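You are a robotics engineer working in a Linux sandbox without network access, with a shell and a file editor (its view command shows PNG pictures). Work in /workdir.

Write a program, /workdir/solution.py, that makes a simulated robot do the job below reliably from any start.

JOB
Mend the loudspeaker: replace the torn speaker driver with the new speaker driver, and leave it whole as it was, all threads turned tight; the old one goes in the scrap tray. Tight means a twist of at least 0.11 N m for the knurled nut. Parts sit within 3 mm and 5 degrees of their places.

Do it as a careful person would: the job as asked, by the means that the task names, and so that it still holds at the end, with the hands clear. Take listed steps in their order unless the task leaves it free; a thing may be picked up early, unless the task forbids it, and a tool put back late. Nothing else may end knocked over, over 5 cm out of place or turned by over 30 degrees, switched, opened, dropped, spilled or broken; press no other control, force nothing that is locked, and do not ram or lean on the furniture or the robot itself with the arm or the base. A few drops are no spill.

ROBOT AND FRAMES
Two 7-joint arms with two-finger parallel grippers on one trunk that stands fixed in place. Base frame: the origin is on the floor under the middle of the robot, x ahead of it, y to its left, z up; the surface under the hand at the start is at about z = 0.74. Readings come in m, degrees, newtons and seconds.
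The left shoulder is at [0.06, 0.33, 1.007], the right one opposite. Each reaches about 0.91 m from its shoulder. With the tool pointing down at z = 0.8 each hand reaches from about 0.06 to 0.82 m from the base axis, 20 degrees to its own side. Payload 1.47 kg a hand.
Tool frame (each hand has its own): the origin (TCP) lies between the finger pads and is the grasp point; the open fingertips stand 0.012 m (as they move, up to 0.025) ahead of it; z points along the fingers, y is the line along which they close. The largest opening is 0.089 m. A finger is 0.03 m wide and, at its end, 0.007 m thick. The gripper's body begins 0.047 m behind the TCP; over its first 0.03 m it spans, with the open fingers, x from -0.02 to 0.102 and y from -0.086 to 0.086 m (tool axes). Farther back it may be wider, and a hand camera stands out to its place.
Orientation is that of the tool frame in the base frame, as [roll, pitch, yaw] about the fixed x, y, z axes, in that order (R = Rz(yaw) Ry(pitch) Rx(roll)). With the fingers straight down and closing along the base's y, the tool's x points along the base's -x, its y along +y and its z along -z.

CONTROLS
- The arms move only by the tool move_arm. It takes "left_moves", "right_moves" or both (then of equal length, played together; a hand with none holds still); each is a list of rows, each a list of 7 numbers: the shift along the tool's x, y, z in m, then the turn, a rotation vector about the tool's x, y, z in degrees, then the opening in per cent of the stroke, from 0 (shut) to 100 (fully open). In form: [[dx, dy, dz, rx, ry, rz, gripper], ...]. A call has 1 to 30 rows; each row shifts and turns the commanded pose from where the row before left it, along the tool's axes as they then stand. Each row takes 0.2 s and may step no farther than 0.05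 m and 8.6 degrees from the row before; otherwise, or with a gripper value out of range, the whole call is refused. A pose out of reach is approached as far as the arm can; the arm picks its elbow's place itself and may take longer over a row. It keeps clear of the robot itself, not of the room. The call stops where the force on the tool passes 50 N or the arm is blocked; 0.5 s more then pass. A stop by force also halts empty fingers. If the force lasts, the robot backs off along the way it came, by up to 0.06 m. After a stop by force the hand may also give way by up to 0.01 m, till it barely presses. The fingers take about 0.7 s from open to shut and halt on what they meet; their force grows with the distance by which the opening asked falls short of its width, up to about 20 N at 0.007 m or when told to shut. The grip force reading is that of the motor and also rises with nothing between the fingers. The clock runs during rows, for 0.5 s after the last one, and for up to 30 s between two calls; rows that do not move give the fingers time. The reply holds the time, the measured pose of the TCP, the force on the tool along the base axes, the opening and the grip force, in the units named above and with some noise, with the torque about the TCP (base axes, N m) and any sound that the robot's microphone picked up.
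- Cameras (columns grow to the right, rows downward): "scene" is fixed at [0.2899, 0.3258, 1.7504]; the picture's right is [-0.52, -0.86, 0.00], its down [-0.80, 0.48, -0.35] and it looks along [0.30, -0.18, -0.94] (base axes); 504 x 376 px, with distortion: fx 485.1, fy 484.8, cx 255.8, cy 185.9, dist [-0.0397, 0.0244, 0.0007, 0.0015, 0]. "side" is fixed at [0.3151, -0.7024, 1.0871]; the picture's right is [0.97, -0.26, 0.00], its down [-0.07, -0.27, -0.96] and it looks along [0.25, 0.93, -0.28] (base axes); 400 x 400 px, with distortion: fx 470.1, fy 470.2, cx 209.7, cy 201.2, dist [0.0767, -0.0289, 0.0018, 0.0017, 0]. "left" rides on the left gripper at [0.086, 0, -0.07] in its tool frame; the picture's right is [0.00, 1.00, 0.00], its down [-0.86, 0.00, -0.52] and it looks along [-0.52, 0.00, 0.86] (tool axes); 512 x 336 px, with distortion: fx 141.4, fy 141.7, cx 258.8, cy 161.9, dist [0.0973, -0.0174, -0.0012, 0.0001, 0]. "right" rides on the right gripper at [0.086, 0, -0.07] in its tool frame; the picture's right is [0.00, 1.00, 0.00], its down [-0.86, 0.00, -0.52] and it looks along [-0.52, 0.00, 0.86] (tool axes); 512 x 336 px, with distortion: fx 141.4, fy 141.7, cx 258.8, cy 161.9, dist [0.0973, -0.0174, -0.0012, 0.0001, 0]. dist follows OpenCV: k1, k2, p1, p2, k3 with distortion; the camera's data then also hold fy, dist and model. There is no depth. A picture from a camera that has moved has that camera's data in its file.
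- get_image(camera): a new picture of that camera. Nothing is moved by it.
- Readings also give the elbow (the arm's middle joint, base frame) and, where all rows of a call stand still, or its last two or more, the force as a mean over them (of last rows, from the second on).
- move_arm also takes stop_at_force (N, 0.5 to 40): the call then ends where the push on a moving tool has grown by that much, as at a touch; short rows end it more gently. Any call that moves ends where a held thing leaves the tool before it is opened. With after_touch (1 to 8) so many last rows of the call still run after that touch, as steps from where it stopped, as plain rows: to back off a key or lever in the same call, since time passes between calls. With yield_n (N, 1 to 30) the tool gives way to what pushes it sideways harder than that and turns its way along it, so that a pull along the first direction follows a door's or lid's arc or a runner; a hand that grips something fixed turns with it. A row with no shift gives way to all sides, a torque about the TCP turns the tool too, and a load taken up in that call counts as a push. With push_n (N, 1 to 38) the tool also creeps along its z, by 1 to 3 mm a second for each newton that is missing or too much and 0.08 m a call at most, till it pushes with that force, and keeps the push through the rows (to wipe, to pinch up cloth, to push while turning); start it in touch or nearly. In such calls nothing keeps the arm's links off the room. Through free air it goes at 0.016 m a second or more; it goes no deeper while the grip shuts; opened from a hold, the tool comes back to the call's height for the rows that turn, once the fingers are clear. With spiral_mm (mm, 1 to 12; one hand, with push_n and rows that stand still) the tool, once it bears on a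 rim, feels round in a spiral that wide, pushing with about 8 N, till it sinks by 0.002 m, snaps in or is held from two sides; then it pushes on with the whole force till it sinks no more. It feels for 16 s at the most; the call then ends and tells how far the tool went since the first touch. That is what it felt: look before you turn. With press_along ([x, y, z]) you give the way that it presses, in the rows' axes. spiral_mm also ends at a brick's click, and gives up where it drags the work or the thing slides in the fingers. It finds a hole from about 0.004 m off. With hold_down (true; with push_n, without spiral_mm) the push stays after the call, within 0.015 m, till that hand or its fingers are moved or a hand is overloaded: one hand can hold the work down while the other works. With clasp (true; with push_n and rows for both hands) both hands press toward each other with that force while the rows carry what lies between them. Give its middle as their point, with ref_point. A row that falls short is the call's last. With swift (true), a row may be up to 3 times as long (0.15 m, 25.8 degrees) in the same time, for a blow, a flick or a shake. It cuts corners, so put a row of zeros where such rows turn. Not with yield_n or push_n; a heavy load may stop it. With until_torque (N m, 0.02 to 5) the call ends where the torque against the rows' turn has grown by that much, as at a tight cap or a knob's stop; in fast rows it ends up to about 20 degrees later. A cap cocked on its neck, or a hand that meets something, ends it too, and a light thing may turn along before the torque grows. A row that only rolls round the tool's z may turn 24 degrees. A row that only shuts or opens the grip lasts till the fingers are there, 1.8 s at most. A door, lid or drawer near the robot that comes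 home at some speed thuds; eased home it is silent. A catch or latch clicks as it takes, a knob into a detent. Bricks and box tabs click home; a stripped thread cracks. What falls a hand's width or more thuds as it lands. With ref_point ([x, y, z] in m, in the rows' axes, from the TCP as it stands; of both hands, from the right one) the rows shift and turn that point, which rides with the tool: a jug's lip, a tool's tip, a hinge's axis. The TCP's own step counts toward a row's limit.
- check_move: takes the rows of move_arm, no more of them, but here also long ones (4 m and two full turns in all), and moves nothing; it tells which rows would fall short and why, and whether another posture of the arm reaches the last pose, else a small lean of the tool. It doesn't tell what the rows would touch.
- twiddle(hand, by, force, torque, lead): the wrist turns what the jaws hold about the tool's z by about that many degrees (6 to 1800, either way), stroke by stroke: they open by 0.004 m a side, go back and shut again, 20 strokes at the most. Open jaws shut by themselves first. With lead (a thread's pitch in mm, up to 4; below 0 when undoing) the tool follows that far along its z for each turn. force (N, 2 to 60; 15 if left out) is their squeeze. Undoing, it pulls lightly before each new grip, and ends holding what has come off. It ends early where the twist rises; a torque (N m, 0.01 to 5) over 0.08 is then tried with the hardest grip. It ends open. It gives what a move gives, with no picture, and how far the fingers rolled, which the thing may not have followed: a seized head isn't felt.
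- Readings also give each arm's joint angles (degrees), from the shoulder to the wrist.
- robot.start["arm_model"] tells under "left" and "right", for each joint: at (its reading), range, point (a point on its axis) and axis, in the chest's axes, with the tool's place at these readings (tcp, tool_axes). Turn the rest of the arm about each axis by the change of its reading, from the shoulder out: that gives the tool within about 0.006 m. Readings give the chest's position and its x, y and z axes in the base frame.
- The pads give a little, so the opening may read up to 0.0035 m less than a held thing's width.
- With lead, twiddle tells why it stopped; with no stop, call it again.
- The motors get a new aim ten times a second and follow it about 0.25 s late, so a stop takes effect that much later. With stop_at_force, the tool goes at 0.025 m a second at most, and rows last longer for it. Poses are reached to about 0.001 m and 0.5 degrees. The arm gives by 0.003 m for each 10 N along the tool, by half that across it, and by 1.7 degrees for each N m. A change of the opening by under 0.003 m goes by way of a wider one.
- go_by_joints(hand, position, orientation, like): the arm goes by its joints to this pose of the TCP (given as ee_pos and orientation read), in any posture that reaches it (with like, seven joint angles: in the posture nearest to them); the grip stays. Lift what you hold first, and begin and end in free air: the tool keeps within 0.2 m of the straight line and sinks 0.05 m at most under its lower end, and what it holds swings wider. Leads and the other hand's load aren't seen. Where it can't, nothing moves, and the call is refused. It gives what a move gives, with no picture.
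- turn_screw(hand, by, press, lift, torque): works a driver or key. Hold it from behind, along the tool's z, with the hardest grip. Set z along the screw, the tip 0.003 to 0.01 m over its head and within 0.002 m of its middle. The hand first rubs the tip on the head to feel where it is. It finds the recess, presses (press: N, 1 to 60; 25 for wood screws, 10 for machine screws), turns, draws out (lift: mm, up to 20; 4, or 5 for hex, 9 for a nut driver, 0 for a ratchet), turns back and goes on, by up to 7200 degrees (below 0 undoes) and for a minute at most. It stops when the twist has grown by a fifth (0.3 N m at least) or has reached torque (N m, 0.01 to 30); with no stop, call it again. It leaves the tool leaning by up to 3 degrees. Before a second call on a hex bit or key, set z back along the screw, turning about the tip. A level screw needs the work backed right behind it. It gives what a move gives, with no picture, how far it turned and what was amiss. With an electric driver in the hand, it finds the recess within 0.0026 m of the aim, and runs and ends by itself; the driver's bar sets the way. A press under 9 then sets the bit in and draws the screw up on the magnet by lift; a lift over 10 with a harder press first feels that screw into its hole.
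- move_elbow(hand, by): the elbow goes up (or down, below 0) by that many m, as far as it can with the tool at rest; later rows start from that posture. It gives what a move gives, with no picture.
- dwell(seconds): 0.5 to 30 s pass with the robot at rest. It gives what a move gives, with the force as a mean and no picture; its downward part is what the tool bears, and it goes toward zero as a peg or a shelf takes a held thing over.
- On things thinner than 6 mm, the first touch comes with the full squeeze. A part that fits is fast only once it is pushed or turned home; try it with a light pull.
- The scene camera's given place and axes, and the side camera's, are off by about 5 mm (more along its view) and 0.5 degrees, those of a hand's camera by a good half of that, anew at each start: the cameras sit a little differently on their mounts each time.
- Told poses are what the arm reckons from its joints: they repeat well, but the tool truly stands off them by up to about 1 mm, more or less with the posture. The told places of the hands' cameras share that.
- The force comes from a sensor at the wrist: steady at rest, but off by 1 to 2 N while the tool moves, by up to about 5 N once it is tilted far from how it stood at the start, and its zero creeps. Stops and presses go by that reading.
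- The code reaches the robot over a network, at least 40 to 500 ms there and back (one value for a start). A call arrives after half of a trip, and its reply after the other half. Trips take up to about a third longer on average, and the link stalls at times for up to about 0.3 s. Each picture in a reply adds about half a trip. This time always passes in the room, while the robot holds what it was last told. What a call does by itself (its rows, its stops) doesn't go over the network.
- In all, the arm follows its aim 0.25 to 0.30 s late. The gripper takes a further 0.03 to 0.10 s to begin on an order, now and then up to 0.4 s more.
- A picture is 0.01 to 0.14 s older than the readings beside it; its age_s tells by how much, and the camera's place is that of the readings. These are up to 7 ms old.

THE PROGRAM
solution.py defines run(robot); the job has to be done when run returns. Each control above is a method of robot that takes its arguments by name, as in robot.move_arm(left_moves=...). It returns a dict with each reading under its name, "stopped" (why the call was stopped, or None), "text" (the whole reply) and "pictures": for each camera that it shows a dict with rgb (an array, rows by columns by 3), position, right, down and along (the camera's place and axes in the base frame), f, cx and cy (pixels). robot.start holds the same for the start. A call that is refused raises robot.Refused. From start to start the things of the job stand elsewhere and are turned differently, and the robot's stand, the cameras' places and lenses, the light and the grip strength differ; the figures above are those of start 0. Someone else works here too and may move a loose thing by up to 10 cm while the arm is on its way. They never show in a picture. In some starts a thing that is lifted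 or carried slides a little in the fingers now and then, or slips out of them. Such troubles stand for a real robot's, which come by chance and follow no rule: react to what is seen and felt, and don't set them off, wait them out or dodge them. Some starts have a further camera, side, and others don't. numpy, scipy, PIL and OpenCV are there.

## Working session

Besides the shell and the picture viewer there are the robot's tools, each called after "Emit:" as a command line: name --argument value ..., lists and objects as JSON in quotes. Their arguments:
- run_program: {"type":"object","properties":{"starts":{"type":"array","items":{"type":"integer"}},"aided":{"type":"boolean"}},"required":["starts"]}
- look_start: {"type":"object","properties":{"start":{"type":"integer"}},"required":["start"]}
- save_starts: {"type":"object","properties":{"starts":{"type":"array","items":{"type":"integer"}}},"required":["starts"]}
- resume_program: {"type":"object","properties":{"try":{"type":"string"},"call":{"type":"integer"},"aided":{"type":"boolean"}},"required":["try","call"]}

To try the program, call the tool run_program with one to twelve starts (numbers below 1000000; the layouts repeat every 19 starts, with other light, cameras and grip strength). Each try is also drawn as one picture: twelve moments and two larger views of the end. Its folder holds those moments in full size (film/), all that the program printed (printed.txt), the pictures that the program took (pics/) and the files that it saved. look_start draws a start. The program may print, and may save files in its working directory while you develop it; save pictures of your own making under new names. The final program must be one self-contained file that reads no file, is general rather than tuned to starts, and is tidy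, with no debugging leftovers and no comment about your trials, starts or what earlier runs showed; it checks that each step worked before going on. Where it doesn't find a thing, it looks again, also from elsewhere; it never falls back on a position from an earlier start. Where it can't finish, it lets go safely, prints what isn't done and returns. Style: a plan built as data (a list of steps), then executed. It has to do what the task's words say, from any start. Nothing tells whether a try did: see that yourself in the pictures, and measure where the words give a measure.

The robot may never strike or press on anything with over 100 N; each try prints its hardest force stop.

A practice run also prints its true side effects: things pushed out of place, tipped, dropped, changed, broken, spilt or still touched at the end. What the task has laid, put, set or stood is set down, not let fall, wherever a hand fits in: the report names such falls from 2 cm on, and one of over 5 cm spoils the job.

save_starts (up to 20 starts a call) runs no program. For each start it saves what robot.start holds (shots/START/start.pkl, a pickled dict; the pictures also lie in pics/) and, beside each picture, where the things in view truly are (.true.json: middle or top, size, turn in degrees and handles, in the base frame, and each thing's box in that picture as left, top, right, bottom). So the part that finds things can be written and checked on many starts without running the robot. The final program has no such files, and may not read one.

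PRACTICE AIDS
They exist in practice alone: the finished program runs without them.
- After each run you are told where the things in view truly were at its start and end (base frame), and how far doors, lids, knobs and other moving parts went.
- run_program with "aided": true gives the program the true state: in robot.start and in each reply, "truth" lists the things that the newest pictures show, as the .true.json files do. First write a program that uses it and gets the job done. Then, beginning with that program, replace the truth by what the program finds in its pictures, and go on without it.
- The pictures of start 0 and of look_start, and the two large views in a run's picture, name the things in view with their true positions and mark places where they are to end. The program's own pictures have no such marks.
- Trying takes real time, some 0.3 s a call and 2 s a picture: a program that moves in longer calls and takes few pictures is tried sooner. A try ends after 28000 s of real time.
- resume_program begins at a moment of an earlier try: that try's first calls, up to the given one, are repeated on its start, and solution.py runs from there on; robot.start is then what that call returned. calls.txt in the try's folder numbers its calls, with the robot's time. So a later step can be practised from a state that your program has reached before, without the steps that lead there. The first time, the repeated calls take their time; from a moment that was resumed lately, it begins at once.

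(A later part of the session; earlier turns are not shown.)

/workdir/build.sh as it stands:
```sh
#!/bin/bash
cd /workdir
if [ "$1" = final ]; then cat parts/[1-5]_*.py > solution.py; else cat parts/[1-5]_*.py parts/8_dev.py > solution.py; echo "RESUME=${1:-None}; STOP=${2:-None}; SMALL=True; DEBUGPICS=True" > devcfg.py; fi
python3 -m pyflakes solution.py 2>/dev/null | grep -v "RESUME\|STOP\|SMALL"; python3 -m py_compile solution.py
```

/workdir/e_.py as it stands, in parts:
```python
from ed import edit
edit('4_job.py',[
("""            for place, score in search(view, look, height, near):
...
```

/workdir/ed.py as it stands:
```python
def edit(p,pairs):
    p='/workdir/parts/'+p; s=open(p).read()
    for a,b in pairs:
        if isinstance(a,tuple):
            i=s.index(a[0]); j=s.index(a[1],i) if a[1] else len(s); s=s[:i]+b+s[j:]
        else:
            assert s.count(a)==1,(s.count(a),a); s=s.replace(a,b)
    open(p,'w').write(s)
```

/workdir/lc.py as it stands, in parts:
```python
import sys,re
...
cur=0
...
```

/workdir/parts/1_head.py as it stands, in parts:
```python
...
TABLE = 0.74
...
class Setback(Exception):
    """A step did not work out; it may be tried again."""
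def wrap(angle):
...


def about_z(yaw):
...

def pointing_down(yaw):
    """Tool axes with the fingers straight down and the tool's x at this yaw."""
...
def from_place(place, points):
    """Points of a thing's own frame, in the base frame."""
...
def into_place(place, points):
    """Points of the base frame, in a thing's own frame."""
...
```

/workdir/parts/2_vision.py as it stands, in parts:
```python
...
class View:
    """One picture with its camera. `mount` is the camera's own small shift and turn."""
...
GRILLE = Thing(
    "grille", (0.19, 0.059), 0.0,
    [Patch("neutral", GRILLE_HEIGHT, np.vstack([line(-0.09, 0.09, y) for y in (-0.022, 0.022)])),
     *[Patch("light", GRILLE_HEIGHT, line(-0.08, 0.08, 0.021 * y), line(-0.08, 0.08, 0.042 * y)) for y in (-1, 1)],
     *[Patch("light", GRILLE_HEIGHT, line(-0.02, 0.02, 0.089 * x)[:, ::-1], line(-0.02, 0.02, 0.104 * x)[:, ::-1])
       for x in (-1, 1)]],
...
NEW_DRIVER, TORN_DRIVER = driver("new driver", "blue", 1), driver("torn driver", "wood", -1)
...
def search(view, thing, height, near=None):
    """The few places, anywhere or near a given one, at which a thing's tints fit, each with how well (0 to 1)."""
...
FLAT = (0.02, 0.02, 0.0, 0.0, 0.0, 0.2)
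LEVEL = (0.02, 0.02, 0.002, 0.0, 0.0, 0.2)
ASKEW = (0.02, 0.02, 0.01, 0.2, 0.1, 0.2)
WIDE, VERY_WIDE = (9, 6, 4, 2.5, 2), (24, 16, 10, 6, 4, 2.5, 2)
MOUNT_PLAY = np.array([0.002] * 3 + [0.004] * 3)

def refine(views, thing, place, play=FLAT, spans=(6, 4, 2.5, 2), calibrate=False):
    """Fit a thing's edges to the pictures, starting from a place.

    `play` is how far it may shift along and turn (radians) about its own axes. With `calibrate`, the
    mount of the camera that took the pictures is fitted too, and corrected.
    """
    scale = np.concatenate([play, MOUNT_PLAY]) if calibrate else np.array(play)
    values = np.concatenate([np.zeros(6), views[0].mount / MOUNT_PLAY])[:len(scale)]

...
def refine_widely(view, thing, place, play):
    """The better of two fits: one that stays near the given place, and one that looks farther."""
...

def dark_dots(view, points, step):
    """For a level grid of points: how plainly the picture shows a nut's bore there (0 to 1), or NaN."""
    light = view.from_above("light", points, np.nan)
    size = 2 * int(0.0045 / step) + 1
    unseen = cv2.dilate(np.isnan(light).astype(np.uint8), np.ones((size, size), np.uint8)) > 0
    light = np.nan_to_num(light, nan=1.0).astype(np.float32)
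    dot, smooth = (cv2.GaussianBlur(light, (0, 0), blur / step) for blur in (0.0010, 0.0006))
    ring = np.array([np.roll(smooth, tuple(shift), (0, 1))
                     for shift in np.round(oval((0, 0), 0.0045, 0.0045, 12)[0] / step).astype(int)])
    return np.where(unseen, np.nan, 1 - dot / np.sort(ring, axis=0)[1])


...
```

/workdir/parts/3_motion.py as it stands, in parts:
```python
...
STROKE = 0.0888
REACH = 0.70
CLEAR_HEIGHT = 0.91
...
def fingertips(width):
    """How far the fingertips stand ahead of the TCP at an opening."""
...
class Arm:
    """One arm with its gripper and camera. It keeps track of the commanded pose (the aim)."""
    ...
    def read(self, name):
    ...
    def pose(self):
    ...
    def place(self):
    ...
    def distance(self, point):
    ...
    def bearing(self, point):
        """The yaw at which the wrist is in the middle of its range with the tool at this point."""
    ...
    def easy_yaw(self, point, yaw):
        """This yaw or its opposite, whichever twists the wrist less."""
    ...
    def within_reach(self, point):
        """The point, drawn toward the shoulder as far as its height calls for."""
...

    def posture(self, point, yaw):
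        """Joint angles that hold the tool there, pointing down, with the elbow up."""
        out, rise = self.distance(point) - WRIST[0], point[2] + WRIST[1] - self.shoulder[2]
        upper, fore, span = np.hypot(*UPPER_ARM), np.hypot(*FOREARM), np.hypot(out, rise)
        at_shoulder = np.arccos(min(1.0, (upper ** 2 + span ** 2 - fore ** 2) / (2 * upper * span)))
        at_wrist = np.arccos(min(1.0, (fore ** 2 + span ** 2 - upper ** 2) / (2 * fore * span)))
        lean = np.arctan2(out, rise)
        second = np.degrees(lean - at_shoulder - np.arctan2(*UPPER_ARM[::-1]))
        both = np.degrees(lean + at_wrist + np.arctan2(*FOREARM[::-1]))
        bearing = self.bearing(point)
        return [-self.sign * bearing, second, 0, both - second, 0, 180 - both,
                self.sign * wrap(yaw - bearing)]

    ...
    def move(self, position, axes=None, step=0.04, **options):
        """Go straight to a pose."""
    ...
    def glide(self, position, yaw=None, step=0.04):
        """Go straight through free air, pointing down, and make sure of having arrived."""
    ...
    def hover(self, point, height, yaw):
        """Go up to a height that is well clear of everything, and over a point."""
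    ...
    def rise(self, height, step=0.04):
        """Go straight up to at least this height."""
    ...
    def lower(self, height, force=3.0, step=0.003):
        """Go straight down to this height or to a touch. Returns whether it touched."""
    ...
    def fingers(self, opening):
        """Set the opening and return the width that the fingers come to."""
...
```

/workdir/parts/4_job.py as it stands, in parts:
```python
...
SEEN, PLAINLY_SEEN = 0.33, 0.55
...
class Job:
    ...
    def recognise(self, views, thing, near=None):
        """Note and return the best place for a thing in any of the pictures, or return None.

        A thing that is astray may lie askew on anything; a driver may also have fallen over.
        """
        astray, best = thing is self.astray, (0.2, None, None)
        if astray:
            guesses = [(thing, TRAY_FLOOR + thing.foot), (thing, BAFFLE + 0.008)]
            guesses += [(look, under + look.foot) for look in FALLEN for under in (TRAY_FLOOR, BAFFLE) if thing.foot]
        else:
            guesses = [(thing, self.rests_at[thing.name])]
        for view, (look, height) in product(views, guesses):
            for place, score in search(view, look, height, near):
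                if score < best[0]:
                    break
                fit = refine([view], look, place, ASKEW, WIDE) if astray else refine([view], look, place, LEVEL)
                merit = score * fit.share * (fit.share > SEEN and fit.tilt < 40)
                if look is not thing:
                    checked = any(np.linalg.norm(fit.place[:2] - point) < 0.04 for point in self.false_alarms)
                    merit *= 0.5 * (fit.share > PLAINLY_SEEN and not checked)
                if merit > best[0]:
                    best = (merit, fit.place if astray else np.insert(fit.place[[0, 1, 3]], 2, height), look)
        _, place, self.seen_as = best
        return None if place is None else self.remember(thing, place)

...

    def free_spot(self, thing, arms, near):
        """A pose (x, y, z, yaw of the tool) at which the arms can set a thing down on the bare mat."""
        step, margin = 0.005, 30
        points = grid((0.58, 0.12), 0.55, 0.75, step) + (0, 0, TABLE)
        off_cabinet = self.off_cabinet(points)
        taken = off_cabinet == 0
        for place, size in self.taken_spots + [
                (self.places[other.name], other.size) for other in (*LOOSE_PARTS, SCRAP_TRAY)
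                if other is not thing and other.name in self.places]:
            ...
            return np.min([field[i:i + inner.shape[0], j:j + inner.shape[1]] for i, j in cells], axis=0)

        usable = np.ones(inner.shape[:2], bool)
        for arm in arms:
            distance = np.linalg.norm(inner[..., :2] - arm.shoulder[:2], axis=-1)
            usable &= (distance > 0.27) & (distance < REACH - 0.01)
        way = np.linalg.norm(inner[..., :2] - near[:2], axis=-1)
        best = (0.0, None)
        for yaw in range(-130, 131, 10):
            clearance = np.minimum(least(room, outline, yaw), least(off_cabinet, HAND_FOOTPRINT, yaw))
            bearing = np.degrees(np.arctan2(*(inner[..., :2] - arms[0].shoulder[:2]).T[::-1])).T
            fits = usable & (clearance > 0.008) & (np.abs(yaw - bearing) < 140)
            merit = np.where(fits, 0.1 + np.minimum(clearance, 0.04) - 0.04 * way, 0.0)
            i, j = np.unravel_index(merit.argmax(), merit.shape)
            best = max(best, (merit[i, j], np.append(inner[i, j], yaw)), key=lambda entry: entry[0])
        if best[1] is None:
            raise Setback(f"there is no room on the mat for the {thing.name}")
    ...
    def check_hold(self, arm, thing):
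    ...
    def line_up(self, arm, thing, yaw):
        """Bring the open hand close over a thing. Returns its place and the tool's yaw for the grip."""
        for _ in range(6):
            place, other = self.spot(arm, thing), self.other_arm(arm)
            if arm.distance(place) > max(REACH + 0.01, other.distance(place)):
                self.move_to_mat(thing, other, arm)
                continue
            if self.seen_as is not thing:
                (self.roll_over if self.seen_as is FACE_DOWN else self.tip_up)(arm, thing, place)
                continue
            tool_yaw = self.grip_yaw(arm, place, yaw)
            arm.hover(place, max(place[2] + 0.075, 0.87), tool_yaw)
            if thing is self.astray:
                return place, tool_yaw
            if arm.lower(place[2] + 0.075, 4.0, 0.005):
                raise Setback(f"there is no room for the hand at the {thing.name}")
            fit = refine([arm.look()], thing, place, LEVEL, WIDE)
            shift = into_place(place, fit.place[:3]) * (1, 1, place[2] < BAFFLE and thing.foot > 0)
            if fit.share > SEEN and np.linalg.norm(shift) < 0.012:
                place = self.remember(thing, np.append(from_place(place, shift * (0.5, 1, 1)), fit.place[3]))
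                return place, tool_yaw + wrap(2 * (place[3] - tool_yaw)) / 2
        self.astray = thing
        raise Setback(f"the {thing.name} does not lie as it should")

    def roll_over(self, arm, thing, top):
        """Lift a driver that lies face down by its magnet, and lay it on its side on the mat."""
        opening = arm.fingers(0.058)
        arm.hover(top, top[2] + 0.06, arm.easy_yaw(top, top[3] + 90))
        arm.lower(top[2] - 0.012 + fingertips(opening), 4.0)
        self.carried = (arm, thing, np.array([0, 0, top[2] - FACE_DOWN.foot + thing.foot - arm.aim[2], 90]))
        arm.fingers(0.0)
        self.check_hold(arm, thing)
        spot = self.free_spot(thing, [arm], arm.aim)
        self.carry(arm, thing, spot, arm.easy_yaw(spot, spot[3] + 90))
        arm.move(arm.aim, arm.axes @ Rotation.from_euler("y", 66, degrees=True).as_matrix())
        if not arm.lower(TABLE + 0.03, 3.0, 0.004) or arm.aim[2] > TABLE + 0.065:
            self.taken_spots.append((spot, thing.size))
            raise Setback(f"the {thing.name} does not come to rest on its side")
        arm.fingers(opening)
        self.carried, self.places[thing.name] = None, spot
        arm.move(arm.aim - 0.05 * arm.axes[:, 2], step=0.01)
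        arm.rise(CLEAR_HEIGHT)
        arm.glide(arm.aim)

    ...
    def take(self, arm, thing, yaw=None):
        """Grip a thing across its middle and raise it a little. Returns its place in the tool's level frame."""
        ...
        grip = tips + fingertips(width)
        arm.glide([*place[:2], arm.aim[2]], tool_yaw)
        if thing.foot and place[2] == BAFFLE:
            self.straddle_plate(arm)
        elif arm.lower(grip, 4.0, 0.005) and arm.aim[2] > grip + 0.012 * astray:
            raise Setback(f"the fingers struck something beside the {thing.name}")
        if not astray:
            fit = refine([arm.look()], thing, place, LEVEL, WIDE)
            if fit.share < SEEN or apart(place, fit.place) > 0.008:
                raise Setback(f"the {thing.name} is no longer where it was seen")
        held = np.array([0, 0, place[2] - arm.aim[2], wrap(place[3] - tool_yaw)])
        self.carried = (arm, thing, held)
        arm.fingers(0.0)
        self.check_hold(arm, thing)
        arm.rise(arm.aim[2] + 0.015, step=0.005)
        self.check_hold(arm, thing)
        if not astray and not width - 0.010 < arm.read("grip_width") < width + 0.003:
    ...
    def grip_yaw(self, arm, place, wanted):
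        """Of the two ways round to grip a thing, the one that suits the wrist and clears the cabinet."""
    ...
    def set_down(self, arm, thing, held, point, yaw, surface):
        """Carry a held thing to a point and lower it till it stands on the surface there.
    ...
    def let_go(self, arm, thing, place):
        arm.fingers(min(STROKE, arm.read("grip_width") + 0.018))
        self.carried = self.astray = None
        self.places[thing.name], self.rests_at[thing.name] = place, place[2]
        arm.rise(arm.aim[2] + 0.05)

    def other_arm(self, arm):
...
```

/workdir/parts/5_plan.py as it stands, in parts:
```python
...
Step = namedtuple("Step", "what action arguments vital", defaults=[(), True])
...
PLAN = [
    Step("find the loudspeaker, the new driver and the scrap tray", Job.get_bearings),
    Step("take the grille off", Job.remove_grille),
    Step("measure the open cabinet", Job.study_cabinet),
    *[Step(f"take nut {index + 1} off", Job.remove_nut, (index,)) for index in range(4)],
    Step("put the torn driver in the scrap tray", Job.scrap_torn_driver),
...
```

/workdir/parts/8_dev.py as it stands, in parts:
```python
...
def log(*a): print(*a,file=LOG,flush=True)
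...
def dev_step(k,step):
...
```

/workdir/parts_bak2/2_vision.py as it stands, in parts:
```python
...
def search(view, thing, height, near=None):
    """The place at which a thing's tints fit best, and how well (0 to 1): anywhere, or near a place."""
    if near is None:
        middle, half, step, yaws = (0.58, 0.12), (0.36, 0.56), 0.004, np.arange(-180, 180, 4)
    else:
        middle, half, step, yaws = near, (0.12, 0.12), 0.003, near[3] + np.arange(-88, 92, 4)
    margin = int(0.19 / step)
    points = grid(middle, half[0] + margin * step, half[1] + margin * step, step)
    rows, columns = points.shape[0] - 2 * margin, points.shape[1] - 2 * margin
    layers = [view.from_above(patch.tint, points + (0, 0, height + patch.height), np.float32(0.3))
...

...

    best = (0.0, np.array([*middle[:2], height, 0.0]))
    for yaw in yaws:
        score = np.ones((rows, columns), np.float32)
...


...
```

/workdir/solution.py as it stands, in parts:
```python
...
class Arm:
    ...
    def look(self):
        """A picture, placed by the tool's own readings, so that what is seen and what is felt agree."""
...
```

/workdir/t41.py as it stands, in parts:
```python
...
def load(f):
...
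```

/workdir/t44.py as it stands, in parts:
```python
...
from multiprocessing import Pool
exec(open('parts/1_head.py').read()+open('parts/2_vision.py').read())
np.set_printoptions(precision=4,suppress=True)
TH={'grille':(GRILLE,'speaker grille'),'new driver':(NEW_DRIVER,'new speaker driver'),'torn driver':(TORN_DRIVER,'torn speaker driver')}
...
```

```bash
cd /workdir && cat > t45.py <<'E'
exec(open('t44.py').read().split("def cases")[0])
def cases():
    for run in sorted(glob.glob('runs/0[34][0-9]_start*')):
        if not 36<=int(run[5:8])!=39: continue
        try: L=open(run+'/log.txt').read().split('\n')
        except OSError: continue
        for i,l in enumerate(L[:-1]):
            m=re.match(r'\d+ PIC (\d+) (\w+) look<'+sys.argv[2],l); n=re.match(r'\s+refine (grille|new driver|torn driver) \[(.*?)\]',L[i+1])
            if m and n and n.group(1) in sys.argv[1]: yield f"{run}/v{int(m.group(1)):03d}_{m.group(2)}.pkl",n.group(1),np.array([float(x) for x in n.group(2).split()])
def one(c):
    f,name,p=c
    try: d=pickle.load(open(f,'rb'))
    except OSError: return []
    v=View(d['pic'],d['mount'],d['pose'],d['width']); thing,tn=TH[name]
    t=d['truth'][tn][0]
    if t['tilt']>3 or np.linalg.norm(np.array(t['centre'][:2])-p[:2])>0.02: return []
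    p[:2]=t['centre'][:2]; out=[]
    for y in(-0.009,0,0.009):
        q=np.append(from_place(p,(0.003,y,0)),p[3]); P=lambda y:np.append(from_place(q,(0,y,0)),p[3])
        fits={'now':refine([v],thing,q,LEVEL,WIDE),'wide':refine_widely(v,thing,q,LEVEL),'three':max((refine([v],thing,P(y),LEVEL,WIDE) for y in(0,-0.009,0.009)),key=lambda f:f.share)}
        out.append((f[5:],p[2],{k:(1000*abs(into_place(p,x.place[:3])[1]),x.share) for k,x in fits.items()}))
    return out
with Pool(4) as P: R=sum(P.map(one,list(cases())),[])
print(len(R))
for k in('now','wide','three'):
    e=np.array([r[2][k] for r in R]); print(k,'err',np.round(np.sort(e[:,0])[-8:],1),(e[:,0]>4).sum(),'share',np.round(np.sort(e[:,1])[:6],2))
E
python3 t45.py grille line_up; python3 t45.py "new driver torn driver" line_up;  python3 t45.py grille take
```

```text
303
now err [4.4 4.4 4.5 4.6 4.8 4.9 5.  5.2] 25 share [0.23 0.29 0.32 0.33 0.36 0.36]
wide err [1.1 1.1 1.3 1.3 1.3 1.4 1.4 1.4] 0 share [0.62 0.63 0.63 0.63 0.63 0.64]
three err [1.1 1.1 1.3 1.3 1.3 1.4 1.4 1.4] 0 share [0.63 0.63 0.63 0.64 0.64 0.64]
543
now err [10.  10.1 10.3 10.6 11.  11.1 14.1 16.3] 59 share [0.09 0.14 0.23 0.23 0.25 0.26]
wide err [3.5 3.5 3.8 3.8 3.8 5.6 5.6 5.6] 3 share [0.67 0.67 0.67 0.68 0.68 0.69]
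three err [3.5 3.5 3.8 3.8 3.8 5.6 5.6 5.6] 3 share [0.67 0.67 0.67 0.68 0.69 0.69]
48
now err [ 9.2  9.2  9.4  9.9  9.9  9.9 10.5 10.5] 28 share [0.09 0.1  0.11 0.15 0.17 0.18]
wide err [1.3 1.3 1.3 3.  3.  3.2 3.9 4. ] 0 share [0.41 0.48 0.48 0.49 0.49 0.49]
three err [0.8 1.3 1.3 1.3 6.6 6.6 7.2 7.2] 4 share [0.47 0.47 0.47 0.48 0.49 0.49]
```

```bash
cd /workdir && cat t34.py | head -40; (python3 t34.py s 12; python3 t34.py f 12) > t34_before.txt 2>&1; tail -n 30 t34_before.txt | cut -c1-150
```

```text
from vt import *
from multiprocessing import Pool
S=pickle.load(open('fallen.pkl','rb'))
which=sys.argv[1]; look=ON_ITS_SIDE if which=='s' else FACE_DOWN
S=[s for s in S if (60<s['tilt']<130 if which=='s' else s['tilt']>140)]
def one(s):
    v=ld(s['f']); close=s['kind']=='look<glance' and np.linalg.norm(s['c'][:2]-s['pos'][:2])<0.13
    if v.sample(v.clear,v.project(s['c'][None,None]))[0,0]<0.5: return None
    t=(0,0,0); f_=(0,0,0)
    for p,sc in search(v,look,0.744+look.foot,np.append(s['c']+(0.02,0.01,0),33.) if close else None):
        f=refine([v],look,p,ASKEW,WIDE); sc=min(sc,1)
        ok=np.linalg.norm(f.place[:2]-s['c'][:2])<0.022 and abs(wrap(2*(f.place[3]-s['yaw'])))<16
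        e=(sc*f.share*(f.tilt<40),sc,f.share)
        if ok: t=max(t,e)
        else: f_=max(f_,e)
    return ('close' if close else 'scene' if s['side']=='scene' else 'far',s['f'][7:-4].replace('_start','-').replace('_left','').replace('_right','').replace('_scene',''),s['tilt'],t,f_)
t0=time.time()
S=[s for i,s in enumerate(S) if s['kind']=='look<glance' or s['side']=='scene' or i%int(sys.argv[2])==0]
R=[r for r in Pool(2).map(one,S) if r]
for kind in('close','scene','far'):
    r=[x for x in R if x[0]==kind]
    print(kind,len(r),'true:',' '.join('%.0f/%.0f'%(100*x[3][1],100*x[3][2]) for x in sorted(r,key=lambda x:x[3][0])))
    print('   false:',' '.join('%.0f/%.0f'%(100*x[4][1],100*x[4][2]) for x in sorted(r,key=lambda x:-x[4][0])[:10]))
    if kind!='far': print('   worst',[(x[1],x[2]) for x in sorted(r,key=lambda x:x[3][0])[:5]], 'false', [x[1] for x in sorted(r,key=lambda x:-x[4][0])[:3]])
print(time.time()-t0)
close 31 true: 61/43 85/53 74/71 100/69 98/71 98/71 100/71 100/71 100/71 100/78 100/78 100/86 100/86 100/86 100/86 97/90 100/92 100/93 100/93 100/93 1
   false: 92/71 91/69 97/62 100/60 90/64 89/64 80/71 91/53 73/67 88/49
   worst [('9-12/v023', 75), ('9-12/v028', 75), ('8-15/v014', 75), ('8-15/v046', 75), ('9-9/v020', 75)] false ['9-13/v033', '9-3/v020', '9-13/v028']
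scene 11 true: 0/0 100/70 100/71 100/71 100/71 100/71 100/71 81/91 100/93 100/93 100/93
   false: 100/71 86/61 83/61 86/58 75/66 77/62 89/50 79/55 78/55 66/63
   worst [('6-34/v027', 75), ('9-12/v027', 75), ('8-15/v018', 75), ('9-11/v035', 112), ('9-13/v019', 75)] false ['6-34/v027', '9-13/v032', '9-13/v019'
far 16 true: 0/0 0/0 0/0 0/0 0/0 0/0 33/49 66/44 48/67 74/45 68/60 68/62 94/70 100/70 100/93 100/93
   false: 97/86 77/87 78/86 76/87 87/68 90/63 72/71 89/56 67/71 60/57
12.740614414215088
close 16 true: 0/0 32/53 52/85 77/68 66/82 70/87 78/86 80/88 100/79 99/83 93/94 100/88 100/89 95/95 100/93 100/94
   false: 98/41 100/21 56/36 56/35 58/33 63/30 87/20 41/40 43/35 33/35
   worst [('9-0/v020', 154), ('9-1/v034', 180), ('9-4/v157', 180), ('9-4/v069', 180), ('9-4/v074', 180)] false ['9-0/v020', '9-11/v015', '9-4/v069']
scene 6 true: 79/88 84/88 88/85 85/88 92/87 100/86
   false: 100/55 100/46 100/46 100/46 100/41 100/36
   worst [('9-4/v073', 180), ('9-1/v038', 180), ('8-15/v056', 177), ('9-11/v028', 157), ('7-42/v029', 158)] false ['9-4/v073', '8-5/v024', '7-42/v029'
far 14 true: 0/0 0/0 0/0 32/59 30/78 59/65 76/85 86/79 79/88 94/76 92/82 100/84 100/93 100/93
   false: 99/41 85/47 95/38 90/38 100/30 100/29 95/31 67/42 82/30 100/22
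7.1134819984436035
```

```bash
cd /workdir && python3 - <<'E'
from ed import edit
edit('2_vision.py',[
("WIDE, VERY_WIDE = (9, 6, 4, 2.5, 2), (24, 16, 10, 6, 4, 2.5, 2)","NARROW, WIDE, VERY_WIDE = (6, 4, 2.5, 2), (9, 6, 4, 2.5, 2), (24, 16, 10, 6, 4, 2.5, 2)"),
("play=FLAT, spans=(6, 4, 2.5, 2), calibrate=False","play=FLAT, spans=NARROW, calibrate=False"),
("def dark_dots(view, points, step):",'''def refine_across(view, thing, place, play, spans):
    """The best of three fits: from a place and from either side of it, where a shadow may pass for an edge."""
    starts = [np.append(from_place(place, (0, y, 0)), place[3]) for y in (0.0, -0.009, 0.009)]
    return max((refine([view], thing, start, play, spans) for start in starts), key=lambda fit: fit.share)


def dark_dots(view, points, step):''')])
edit('4_job.py',[
(("""                fit = refine([view], look, place, ASKEW, WIDE) if astray""","""                if merit > best[0]:"""),
'''                if look is thing:
                    fit = refine_across(view, look, place, *((ASKEW, WIDE) if astray else (LEVEL, NARROW)))
                    merit = score * fit.share * (fit.share > SEEN and fit.tilt < 40)
                else:
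                    fit = refine([view], look, place, ASKEW, WIDE)
                    checked = any(np.linalg.norm(fit.place[:2] - point) < 0.04 for point in self.false_alarms)
                    merit = 0.5 * score * fit.share * (fit.share > PLAINLY_SEEN and fit.tilt < 40 and not checked)
'''),
("""            fit = refine([arm.look()], thing, place, LEVEL, WIDE)
            shift =""","""            fit = refine_widely(arm.look(), thing, place, LEVEL)
            shift ="""),
("np.linalg.norm(shift) < 0.012:","np.linalg.norm(shift) < 0.015:"),
("""            fit = refine([arm.look()], thing, place, LEVEL, WIDE)
            if fit.share < SEEN or apart""","""            fit = refine_widely(arm.look(), thing, place, LEVEL)
            if fit.share < SEEN or apart"""),
])
E
./build.sh; grep -n "def recognise" -A30 solution.py
```

```text
752:    def recognise(self, views, thing, near=None):
753-        """Note and return the best place for a thing in any of the pictures, or return None.
754-
755-        A thing that is astray may lie askew on anything; a driver may also have fallen over.
756-        """
757-        astray, best = thing is self.astray, (0.2, None, None)
758-        if astray:
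759-            guesses = [(thing, TRAY_FLOOR + thing.foot), (thing, BAFFLE + 0.008)]
760-            guesses += [(look, under + look.foot) for look in FALLEN for under in (TRAY_FLOOR, BAFFLE) if thing.foot]
761-        else:
762-            guesses = [(thing, self.rests_at[thing.name])]
763-        for view, (look, height) in product(views, guesses):
764-            for place, score in search(view, look, height, near):
765-                if score < best[0]:
766-                    break
767-                if look is thing:
768-                    fit = refine_across(view, look, place, *((ASKEW, WIDE) if astray else (LEVEL, NARROW)))
769-                    merit = score * fit.share * (fit.share > SEEN and fit.tilt < 40)
770-                else:
771-                    fit = refine([view], look, place, ASKEW, WIDE)
772-                    checked = any(np.linalg.norm(fit.place[:2] - point) < 0.04 for point in self.false_alarms)
773-                    merit = 0.5 * score * fit.share * (fit.share > PLAINLY_SEEN and fit.tilt < 40 and not checked)
774-                if merit > best[0]:
775-                    best = (merit, fit.place if astray else np.insert(fit.place[[0, 1, 3]], 2, height), look)
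776-        _, place, self.seen_as = best
777-        return None if place is None else self.remember(thing, place)
778-
779-    def remember(self, thing, place):
780-        """Note a place. A thing whose ends look alike is taken to have turned as little as possible."""
781-        before = self.places.get(thing.name)
782-        if thing is not CABINET and before is not None and abs(wrap(place[3] - before[3])) > 90:
```

```bash
cd /workdir && sed -i 's/apart(place, fit.place) > 0.008:/apart(place, fit.place) > 0.012:/' parts/4_job.py && ./build.sh && df -h /workdir | tail -1
```

```text
/dev/vda        252G   18G   64G  22% /
```

Emit:
run_program --starts '[90,91,92,93,94,95,97,98,99,100,101,102]' --aided true

```text
start 90: the program ran to its end; ended at 1556 s after 764 calls; force stops 0; side effects: none; picture: runs/050_start90/film.png
truly, at the start (base frame, m): loudspeaker cabinet middle [0.558, 0.125, 0.783], turned -101.0 degrees; new speaker driver middle [0.65, 0.482, 0.765], turned 166.0 degrees; speaker grille middle [0.564, 0.156, 0.828], turned -101.0 degrees; speaker scrap top [0.602, -0.194, 0.744], turned -62.0 degrees; scrap tray middle [0.602, -0.194, 0.754], turned -62.0 degrees
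truly, at the end (base frame, m): loudspeaker cabinet middle [0.557, 0.126, 0.783], turned -101.0 degrees; new speaker driver middle [0.563, 0.157, 0.806], turned 79.0 degrees; speaker grille middle [0.563, 0.157, 0.828], turned -101.0 degrees; torn speaker driver middle [0.606, -0.19, 0.765], turned -63.0 degrees; speaker scrap top [0.602, -0.194, 0.744], turned -62.0 degrees
The loudspeaker is mended.

start 91: the program ran to its end; ended at 1285 s after 768 calls; force stops 0; side effects: none; picture: runs/050_start91/film.png
truly, at the start (base frame, m): loudspeaker cabinet middle [0.693, 0.145, 0.783], turned -53.0 degrees; new speaker driver middle [0.607, 0.427, 0.761], turned 35.0 degrees; speaker grille middle [0.674, 0.17, 0.828], turned -53.0 degrees; speaker scrap top [0.707, -0.165, 0.744], turned -97.0 degrees
truly, at the end (base frame, m): loudspeaker cabinet middle [0.693, 0.146, 0.783], turned -53.0 degrees; new speaker driver middle [0.673, 0.171, 0.806], turned -52.0 degrees; speaker grille middle [0.673, 0.171, 0.828], turned -53.0 degrees; torn speaker driver middle [0.707, -0.165, 0.765], turned -97.0 degrees; speaker scrap top [0.707, -0.165, 0.744], turned -97.0 degrees
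The loudspeaker is mended.

start 92: the program ran to its end; ended at 1470 s after 767 calls; force stops 0; side effects: none; picture: runs/050_start92/film.png
truly, at the start (base frame, m): loudspeaker cabinet middle [0.536, 0.046, 0.783], turned -53.0 degrees; new speaker driver middle [0.663, 0.312, 0.761], turned -151.0 degrees; speaker grille middle [0.516, 0.071, 0.828], turned -53.0 degrees; speaker scrap top [0.506, -0.25, 0.744], turned -102.0 degrees; scrap tray middle [0.506, -0.25, 0.754], turned -102.0 degrees; spares tray middle [0.517, 0.338, 0.747], turned -116.0 degrees
truly, at the end (base frame, m): loudspeaker cabinet middle [0.534, 0.047, 0.783], turned -52.0 degrees; new speaker driver middle [0.515, 0.071, 0.806], turned 128.0 degrees; speaker grille middle [0.515, 0.072, 0.828], turned -52.0 degrees; torn speaker driver middle [0.504, -0.248, 0.765], turned 79.0 degrees; speaker scrap top [0.506, -0.25, 0.744], turned -102.0 degrees
The loudspeaker is mended.

start 93: the program ran to its end; ended at 819 s after 475 calls; force stops 0; side effects: none; picture: runs/050_start93/film.png
truly, at the start (base frame, m): loudspeaker cabinet middle [0.545, 0.145, 0.783], turned -57.0 degrees; new speaker driver middle [0.743, 0.299, 0.761], turned -68.0 degrees; speaker grille middle [0.527, 0.172, 0.828], turned -57.0 degrees; speaker scrap top [0.598, -0.122, 0.744], turned -89.0 degrees; scrap tray middle [0.598, -0.122, 0.754], turned -89.0 degrees; spares tray middle [0.665, 0.401, 0.747], turned -86.0 degrees
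truly, at the end (base frame, m): loudspeaker cabinet middle [0.545, 0.146, 0.783], turned -57.0 degrees; new speaker driver middle [0.781, 0.243, 0.762], turned -67.0 degrees; knurled nut middle [0.536, 0.235, 0.823], turned -18.0 degrees; knurled nut middle [0.588, 0.152, 0.823], turned -81.0 degrees; speaker grille middle [0.51, 0.419, 0.753], turned 60.0 degrees; torn speaker driver middle [0.597, -0.12, 0.765], turned 91.0 degrees; speaker scrap top [0.598, -0.122, 0.744], turned -89.0 degrees
Setback while trying to put the new driver in: the left hand cannot get to [0.781 0.243 0.847].
Setback while trying to put the new driver in: the left hand cannot get to [0.781 0.243 0.847].
Setback while trying to put the new driver in: the left hand cannot get to [0.781 0.243 0.847].
Setback while trying to put the new driver in: the left hand cannot get to [0.782 0.243 0.847].
Setback while trying to put the new driver in: the left hand cannot get to [0.782 0.243 0.847].
Setback while trying to put the new driver in: the left hand cannot get to [0.782 0.243 0.847].
Not done: put the new driver in; square the new driver; put nut 1 on; screw nut 1 down; put nut 2 on; screw nut 2 down; put nut 3 on; screw nut 3 down; put nut 4 on; screw nut 4 down; turn nut 1 tight; turn nut 2 tight; turn nut 3 tight; turn nut 4 tight; put the grille back; take the hands away

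start 94: the program ran to its end; ended at 1542 s after 799 calls; force stops 0; side effects: none; picture: runs/050_start94/film.png
truly, at the start (base frame, m): loudspeaker cabinet middle [0.408, 0.021, 0.783], turned -121.0 degrees; new speaker driver middle [0.622, 0.231, 0.761], turned 87.0 degrees; speaker grille middle [0.424, 0.049, 0.828], turned -121.0 degrees; speaker scrap top [0.464, -0.284, 0.744], turned -59.0 degrees; scrap tray middle [0.464, -0.284, 0.754], turned -59.0 degrees; spares tray middle [0.509, 0.312, 0.747], turned -98.0 degrees; loudspeaker leaflet middle [0.791, 0.056, 0.873], turned -97.0 degrees
truly, at the end (base frame, m): loudspeaker cabinet middle [0.407, 0.023, 0.783], turned -120.0 degrees; new speaker driver middle [0.423, 0.05, 0.806], turned 60.0 degrees; speaker grille middle [0.423, 0.05, 0.828], turned -120.0 degrees; torn speaker driver middle [0.464, -0.286, 0.765], turned -59.0 degrees; speaker scrap top [0.464, -0.284, 0.744], turned -59.0 degrees; pilot bulb middle [0.55, 0.51, 0.765], turned -90.0 degrees
Setback while trying to put the torn driver in the scrap tray: the left arm was stopped in row 2 (left hand): the held thing left the tool; the commanded pose is now the measured one.
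The loudspeaker is mended.

start 95: the program ran to its end; ended at 1474 s after 770 calls; force stops 0; side effects: none; picture: runs/050_start95/film.png
truly, at the start (base frame, m): loudspeaker cabinet middle [0.588, 0.153, 0.783], turned -124.0 degrees; new speaker driver middle [0.548, 0.477, 0.765], turned 170.0 degrees; speaker grille middle [0.606, 0.18, 0.828], turned -124.0 degrees; speaker scrap top [0.593, -0.145, 0.744], turned -104.0 degrees; scrap tray middle [0.593, -0.145, 0.754], turned -104.0 degrees; spares tray middle [0.562, 0.416, 0.747], turned -80.0 degrees
truly, at the end (base frame, m): loudspeaker cabinet middle [0.587, 0.154, 0.783], turned -124.0 degrees; new speaker driver middle [0.605, 0.18, 0.806], turned -124.0 degrees; speaker grille middle [0.605, 0.18, 0.828], turned -124.0 degrees; torn speaker driver middle [0.59, -0.147, 0.765], turned -104.0 degrees; speaker scrap top [0.593, -0.145, 0.744], turned -104.0 degrees
The loudspeaker is mended.

start 97: the program ran to its end; ended at 1318 s after 789 calls; force stops 0; side effects: none; picture: runs/050_start97/film.png
truly, at the start (base frame, m): loudspeaker cabinet middle [0.528, 0.06, 0.783], turned -104.0 degrees; new speaker driver middle [0.719, 0.27, 0.761], turned 33.0 degrees; speaker grille middle [0.535, 0.091, 0.828], turned -104.0 degrees; speaker scrap top [0.614, -0.221, 0.744], turned -102.0 degrees; scrap tray middle [0.614, -0.221, 0.754], turned -102.0 degrees; spares tray middle [0.589, 0.387, 0.747], turned -125.0 degrees
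truly, at the end (base frame, m): loudspeaker cabinet middle [0.527, 0.061, 0.783], turned -103.0 degrees; new speaker driver middle [0.534, 0.092, 0.806], turned 77.0 degrees; speaker grille middle [0.534, 0.092, 0.828], turned -103.0 degrees; torn speaker driver middle [0.617, -0.221, 0.765], turned 78.0 degrees; speaker scrap top [0.614, -0.221, 0.744], turned -102.0 degrees
The loudspeaker is mended.

start 98: the program ran to its end; ended at 1360 s after 799 calls; force stops 0; side effects: none; picture: runs/050_start98/film.png
truly, at the start (base frame, m): loudspeaker cabinet middle [0.616, 0.158, 0.783], turned -132.0 degrees; new speaker driver middle [0.771, 0.427, 0.761], turned 99.0 degrees; speaker grille middle [0.638, 0.182, 0.828], turned -132.0 degrees; speaker scrap top [0.617, -0.114, 0.744], turned -107.0 degrees; spares tray middle [0.613, 0.468, 0.747], turned -96.0 degrees; scrap tray middle [0.617, -0.114, 0.754], turned -107.0 degrees
truly, at the end (base frame, m): loudspeaker cabinet middle [0.616, 0.158, 0.783], turned -132.0 degrees; new speaker driver middle [0.638, 0.181, 0.806], turned 48.0 degrees; speaker grille middle [0.637, 0.182, 0.829], turned -132.0 degrees; torn speaker driver middle [0.618, -0.116, 0.765], turned -107.0 degrees; speaker scrap top [0.617, -0.114, 0.744], turned -107.0 degrees
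The loudspeaker is mended.

start 99: the program ran to its end; ended at 1492 s after 737 calls; force stops 0; side effects: none; picture: runs/050_start99/film.png
truly, at the start (base frame, m): loudspeaker cabinet middle [0.465, 0.17, 0.783], turned -112.0 degrees; new speaker driver middle [0.486, 0.511, 0.761], turned -107.0 degrees; speaker grille middle [0.477, 0.199, 0.828], turned -112.0 degrees; speaker scrap top [0.558, -0.128, 0.744], turned -84.0 degrees; scrap tray middle [0.558, -0.128, 0.754], turned -84.0 degrees; spares tray middle [0.617, 0.431, 0.747], turned -84.0 degrees; pilot bulb middle [0.6, 0.66, 0.765], turned -90.0 degrees; loudspeaker leaflet middle [0.824, 0.163, 0.873], turned -95.0 degrees; screen cloth middle [0.809, -0.172, 0.753], its own corners [[0.691, -0.276, 0.741], [0.902, -0.276, 0.741], [0.919, -0.079, 0.744], [0.701, -0.074, 0.742]], 43% lying open; control knob middle [0.645, 0.66, 0.756], turned -40.0 degrees
truly, at the end (base frame, m): loudspeaker cabinet middle [0.464, 0.17, 0.783], turned -112.0 degrees; new speaker driver middle [0.476, 0.2, 0.806], turned -112.0 degrees; speaker grille middle [0.476, 0.2, 0.828], turned -112.0 degrees; torn speaker driver middle [0.558, -0.128, 0.765], turned 96.0 degrees; speaker scrap top [0.558, -0.128, 0.744], turned -84.0 degrees
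The loudspeaker is mended.

start 100: the program ran to its end; ended at 1270 s after 780 calls; force stops 0; side effects: none; picture: runs/050_start100/film.png
truly, at the start (base frame, m): loudspeaker cabinet middle [0.583, 0.189, 0.783], turned -102.0 degrees; new speaker driver middle [0.552, 0.443, 0.765], turned -76.0 degrees; speaker grille middle [0.59, 0.22, 0.828], turned -102.0 degrees; speaker scrap top [0.522, -0.099, 0.744], turned -129.0 degrees; scrap tray middle [0.522, -0.099, 0.754], turned -129.0 degrees; spares tray middle [0.531, 0.489, 0.747], turned -85.0 degrees
truly, at the end (base frame, m): loudspeaker cabinet middle [0.583, 0.189, 0.783], turned -102.0 degrees; new speaker driver middle [0.589, 0.221, 0.806], turned -102.0 degrees; speaker grille middle [0.589, 0.221, 0.828], turned 78.0 degrees; torn speaker driver middle [0.522, -0.1, 0.765], turned 51.0 degrees; speaker scrap top [0.522, -0.099, 0.744], turned -129.0 degrees; spares tray middle [0.531, 0.489, 0.747], turned -85.0 degrees
The loudspeaker is mended.

start 101: the program ran to its end; ended at 1500 s after 823 calls; force stops 0; side effects: none; picture: runs/050_start101/film.png
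truly, at the start (base frame, m): loudspeaker cabinet middle [0.659, 0.136, 0.783], turned -131.0 degrees; new speaker driver middle [0.633, 0.494, 0.765], turned -83.0 degrees; speaker grille middle [0.681, 0.16, 0.828], turned -131.0 degrees; speaker scrap top [0.693, -0.163, 0.744], turned -99.0 degrees; scrap tray middle [0.693, -0.163, 0.754], turned -99.0 degrees
truly, at the end (base frame, m): loudspeaker cabinet middle [0.659, 0.137, 0.783], turned -131.0 degrees; new speaker driver middle [0.68, 0.161, 0.806], turned -132.0 degrees; speaker grille middle [0.68, 0.161, 0.828], turned -132.0 degrees; torn speaker driver middle [0.692, -0.157, 0.765], turned -99.0 degrees; speaker scrap top [0.693, -0.163, 0.744], turned -99.0 degrees
The loudspeaker is mended.

start 102: the program ran to its end; ended at 1370 s after 793 calls; force stops 0; side effects: none; picture: runs/050_start102/film.png
truly, at the start (base frame, m): loudspeaker cabinet middle [0.55, 0.23, 0.783], turned -120.0 degrees; new speaker driver middle [0.753, 0.416, 0.761], turned 136.0 degrees; speaker grille middle [0.566, 0.257, 0.828], turned -120.0 degrees; speaker scrap top [0.698, -0.047, 0.744], turned -87.0 degrees; scrap tray middle [0.698, -0.047, 0.754], turned -87.0 degrees; red loom middle [0.72, -0.336, 0.743]
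truly, at the end (base frame, m): loudspeaker cabinet middle [0.549, 0.23, 0.783], turned -120.0 degrees; new speaker driver middle [0.564, 0.257, 0.806], turned 60.0 degrees; speaker grille middle [0.565, 0.257, 0.828], turned -120.0 degrees; torn speaker driver middle [0.698, -0.044, 0.765], turned -87.0 degrees; speaker scrap top [0.698, -0.047, 0.744], turned -87.0 degrees
The loudspeaker is mended.
```

```bash
cd /workdir && N=$(grep -B1 '!!!!!' runs/050_start93/log.txt | grep -o '^[0-9]\+' | head -1); python3 lc.py 050_start93 $((N-17)) $N 'new' | cut -c1-130
cat > t46.py <<'E'
import glob,re,numpy as np
seen=set()
for run in sorted(glob.glob('runs/0[2-5][0-9]_start*')):
    try: L=open(run+'/log.txt').read().split('\n')
    except OSError: continue
    if run[5:8]=='039': continue
    last={}; gripped=False
    for l in L:
        if re.search(r'fingers<(take|let_go|roll|empty)|tip_up',l) and ' PIC ' not in l and not re.search(r'w 0\.0[78]\d* 0\.',l): last={}
        if ' PIC ' in l:
            for k,c in re.findall(r'(new|torn|grille|cabinet):\[\(\[([^\]]*)\]',l):
                c=np.array(eval(c))
                if k in last and np.linalg.norm(c[:2]-last[k][:2])>0.03 and abs(c[2]-last[k][2])<0.006 and c[2]<0.79:
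                    d=[min(np.hypot(p[0]-0.06,p[1]-s) for s in(0.33,-0.33)) for p in(last[k],c)]
                    print(run[5:],k,last[k][:2],'->',c[:2],'moved %.3f shoulder %.3f -> %.3f'%(np.linalg.norm(c[:2]-last[k][:2]),*d))
                last[k]=c
E
python3 t46.py | tail -30
```

```text
338 PIC 32 new:[([.781,.243,.762],-67.0,0)]
 refine new driver [ 0.7538 0.302 0.7719 -71.4725] tilt 0.0 share 0.08
 refine new driver [ 0.7583 0.3042 0.7718 -75.514 ] tilt 0.0 share 0.08
339 l rise<hover [0.7434,0.3001,0.912] y-68.0 F [0.3,-0.3,1.4] T 0.01 w 0.0765 0.1
340 l glide<hover [0.7429,0.2991,0.9109] y23.7 F [-0.2,-0.3,0.5] T 0.01 w 0.0765 0.0
341 l glide<hover [0.7058,0.2849,0.923] y21.7 F [0.2,-0.2,0.9] T 0.02 w 0.0765 0.1
342 l look<glance [0.7059,0.2849,0.9227] y21.7 F [0.15,-0.25,0.74] T 0.01 w 0.0765 0.0
343 PIC 33 new:[([.781,.243,.762],-67.0,0)]
 search new driver [ 0.7826 0.2456 0.772 -68.1638] 0.98 [ 0.7046 0.3356 0.772 -136.1638] 0.43
 refine new driver [ 0.7821 0.2434 0.7706 -66.7732] tilt 0.0 share 0.96
 refine new driver [ 0.7821 0.2434 0.7706 -66.7733] tilt 0.0 share 0.96
 refine new driver [ 0.7821 0.2434 0.7706 -66.7729] tilt 0.0 share 0.96
344 l glide<hover [0.7446,0.2276,0.9228] y23.4 F [0.1,-0.1,0.9] T 0.01 w 0.0765 0.1
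345 l look<glance [0.7446,0.2278,0.9233] y23.4 F [0.05,-0.09,0.99] T 0.02 w 0.0765 0.0
346 PIC 34 new:[([.781,.243,.762],-67.0,0)]
 search new driver [ 0.7821 0.2434 0.772 -66.7732] 0.98 [ 0.7131 0.3274 0.772 -134.7732] 0.47
 refine new driver [ 0.7819 0.2437 0.77 -66.6536] tilt 0.0 share 0.95
 refine new driver [ 0.7819 0.2437 0.77 -66.6548] tilt 0.0 share 0.95
 refine new driver [ 0.7819 0.2437 0.77 -66.6538] tilt 0.0 share 0.95
347 l glide<hover [0.7453,0.2279,0.9232] y-68.4 F [-0.3,0.0,0.7] T 0.01 w 0.0765 0.0
348 l glide<hover [0.7612,0.2463,0.8694] y-66.8 F [-0.1,-0.4,-0.4] T 0.02 w 0.0765 0.0
349 l lower<line_up stop4.0 [0.762,0.2463,0.8486] y-66.7 F [0.1,0.2,1.3] T 0.02 w 0.0765 0.1
350 l look<line_up [0.762,0.2461,0.8486] y-66.7 F [0.16,-0.02,0.98] T 0.02 w 0.0765 0.0
351 PIC 35 new:[([.781,.243,.762],-67.0,0)]
 refine new driver [ 0.7815 0.2434 0.771 -66.7876] tilt 0.0 share 0.94
 refine new driver [ 0.7815 0.2434 0.771 -66.7877] tilt 0.0 share 0.94
352 l glide<take [0.7739,0.2443,0.8487] y-66.7 F [0.1,-0.2,1.0] T 0.02 w 0.0765 0.1 ['left hand out of reach,approached as far as 
353 l glide<take [0.7742,0.2441,0.8478] y-66.7 F [0.05,-0.14,1.02] T 0.02 w 0.0765 0.1
354 l glide<take [0.7741,0.2444,0.8483] y-66.7 F [0.1,-0.1,1.2] T 0.02 w 0.0765 0.0 ['left hand out of reach,approached as far as 
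355 l glide<take [0.7742,0.2444,0.8483] y-66.7 F [0.08,-0.14,0.92] T 0.02 w 0.0765 0.2
!!!!! Setback('the left hand cannot get to [0.781 0.243 0.847]')
029_start20 grille [0.53  0.205] -> [0.473 0.262] moved 0.081 shoulder 0.486 -> 0.419
029_start23 new [0.486 0.511] -> [0.478 0.565] moved 0.055 shoulder 0.463 -> 0.480
029_start28 grille [0.39  0.219] -> [0.349 0.14 ] moved 0.089 shoulder 0.348 -> 0.346
033_start31 cabinet [0.551 0.068] -> [0.566 0.097] moved 0.033 shoulder 0.557 -> 0.557
033_start31 cabinet [0.566 0.097] -> [0.574 0.133] moved 0.037 shoulder 0.557 -> 0.550
036_start38 grille [0.45  0.285] -> [0.399 0.248] moved 0.063 shoulder 0.393 -> 0.349
036_start40 torn [ 0.46  -0.185] -> [ 0.42  -0.268] moved 0.092 shoulder 0.425 -> 0.365
037_start44 grille [0.515 0.254] -> [0.482 0.336] moved 0.088 shoulder 0.461 -> 0.422
038_start15 new [0.542 0.362] -> [0.507 0.363] moved 0.035 shoulder 0.483 -> 0.448
038_start15 new [0.551 0.559] -> [0.565 0.527] moved 0.035 shoulder 0.542 -> 0.542
038_start5 new [0.663 0.54 ] -> [0.628 0.54 ] moved 0.035 shoulder 0.639 -> 0.606
041_start48 grille [0.456 0.   ] -> [0.406 0.073] moved 0.088 shoulder 0.515 -> 0.431
041_start49 torn [0.485 0.21 ] -> [0.534 0.27 ] moved 0.077 shoulder 0.442 -> 0.478
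041_start50 grille [0.44  0.281] -> [0.489 0.346] moved 0.081 shoulder 0.383 -> 0.429
050_start93 new [0.743 0.299] -> [0.781 0.243] moved 0.068 shoulder 0.684 -> 0.726
050_start98 grille [0.485 0.3  ] -> [0.457 0.243] moved 0.064 shoulder 0.426 -> 0.406
```

```bash
cd /workdir && python3 - <<'E'
from ed import edit
edit('3_motion.py',[
("    def posture(self, point, yaw):",'''    def leaning(self, point, yaw):
        """Tool axes that lean outward just enough to get to a point beyond the reach of the upright hand."""
        angle = np.arcsin(min(0.55, (self.distance(point) - REACH + 0.01) / 0.26))
        return Rotation.from_rotvec(about_z(self.bearing(point)) @ (0, -angle, 0)).as_matrix() @ pointing_down(yaw)

    def posture(self, point, yaw):''')])
edit('4_job.py',[
("    def free_spot(self, thing, arms, near):","    def free_spot(self, thing, arms, near, yaws=range(-130, 131, 10)):"),
("        for yaw in range(-130, 131, 10):","        for yaw in yaws:"),
("""            tool_yaw = self.grip_yaw(arm, place, yaw)
""","""            if arm.distance(place) > REACH + 0.01:
                self.draw_nearer(arm, thing, place)
                continue
            tool_yaw = self.grip_yaw(arm, place, yaw)
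"""),
("    def roll_over(self, arm, thing, top):",'''    def draw_nearer(self, arm, thing, place):
        """Grip a far thing with the hand leaning outward, and set it down within easy reach."""
        yaw, width = arm.easy_yaw(place, place[3]), thing.size[1]
        spot, axes = self.free_spot(thing, [arm], place, [yaw]), arm.leaning(place, yaw)
        slant = np.abs(axes[2, :2]) @ (0.015, width / 2 + 0.007)
        tips = max(place[2] - 0.007 - 0.7 * slant, TABLE + 0.003 + slant)
        grip = np.append(place[:2], tips) - fingertips(width) * axes[:, 2]
        arm.fingers(STROKE)
        arm.hover(place, CLEAR_HEIGHT, yaw)
        if arm.move(grip - 0.08 * axes[:, 2], axes, 0.02) or arm.move(grip, step=0.005, stop_at_force=4.0):
            raise Setback(f"the fingers struck something beside the {thing.name}")
        self.carried = (arm, thing, np.array([0, 0, place[2] - grip[2], wrap(place[3] - yaw)]))
        arm.fingers(0.0)
        for point in (grip[:2], (grip + spot[:3] - place[:3])[:2]):
            self.check_hold(arm, thing)
            arm.move([*point, CLEAR_HEIGHT], step=0.02)
        self.check_hold(arm, thing)
        if not arm.lower(grip[2] - 0.02, 2.5, 0.004) or arm.aim[2] > grip[2] + 0.023:
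            raise Setback(f"the {thing.name} does not come to rest where it should")
        self.check_hold(arm, thing)
        self.let_go(arm, thing, np.array([*spot[:2], TABLE + thing.foot, place[3]]))
        arm.rise(CLEAR_HEIGHT)
        arm.glide(arm.aim)

    def roll_over(self, arm, thing, top):'''),
("        arm.rise(arm.aim[2] + 0.05)\n","        arm.move(arm.aim - 0.05 * arm.axes[:, 2])\n"),
])
E
cat exp.sh; cat > e2.py <<'E'

# experiment: fetch with exaggerated leans
TRIES=2
def trial(job,thing,deg):
    arm=job.arm
    def leaning(self,point,yaw): return Rotation.from_rotvec(about_z(self.bearing(point))@(0,-np.radians(deg),0)).as_matrix()@pointing_down(yaw)
    keep=Arm.leaning; Arm.leaning=leaning
    try:
        place=job.spot(arm,thing); rel=wrap(2*(place[3]-arm.bearing(place)))/2
        job.taken_spots.append((place,(0.03,0.03)))
        job.draw_nearer(arm,thing,place); job.taken_spots.pop(); p=job.places[thing.name].copy(); q=job.spot(arm,thing)
        t=TRUTH['new speaker driver' if thing is NEW_DRIVER else 'speaker grille'][0]
        print(thing.name,'lean',deg,'rel yaw %.0f'%rel,'off %.1f mm'%(1000*np.linalg.norm(p[:2]-q[:2])),'turn %.0f'%wrap(q[3]-p[3]),t['centre'][2],t['tilt'])
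    finally: Arm.leaning=keep
def turn(job,thing,rel):
    arm=job.arm; held=job.take(arm,thing); best=None
    for s in (rel,-rel,rel-20,20-rel):
        with suppress(Setback):
            spot=job.free_spot(thing,[arm],arm.aim,[arm.bearing(arm.aim)+s]); break
    job.set_down(arm,thing,held,spot,spot[3],TABLE)
def air(job):
    arm=job.arm
    for d in(0.73,0.77,0.81):
        for rel in(0,85):
            p=np.append(arm.shoulder[:2]+d*about_z(28)[:2,0],0.91); arm.hover(p,0.91,28+rel)
            s=arm.move(p,arm.leaning(p,28+rel),0.02); print('air',d,rel,s,'miss %.1f'%(1000*np.linalg.norm(arm.pose()[0]-p)),arm.read('joint angles')); arm.rise(0.915); arm.glide(arm.within_reach(arm.aim))
S=lambda w,f,*a: Step(w,f,a,False)
PLAN[:]=PLAN[:2]+[dev_step(30+i,s) for i,s in enumerate([S('air',air)]+[s for th,leans in((NEW_DRIVER,(14,27)),(GRILLE,(10,18))) for rel in(0,45,88) for s in [S('turn',turn,th,rel)]+[S('trial',trial,th,d) for d in leans]])]
E
```

```text
#!/bin/bash
# exp.sh "('run',step)" file.py
./build.sh "$1"; cat $2 >> solution.py
cat >> solution.py <<'F'

def run(robot):
    note_truth(robot.start); experiment(Job(Spy(robot)))
F
```

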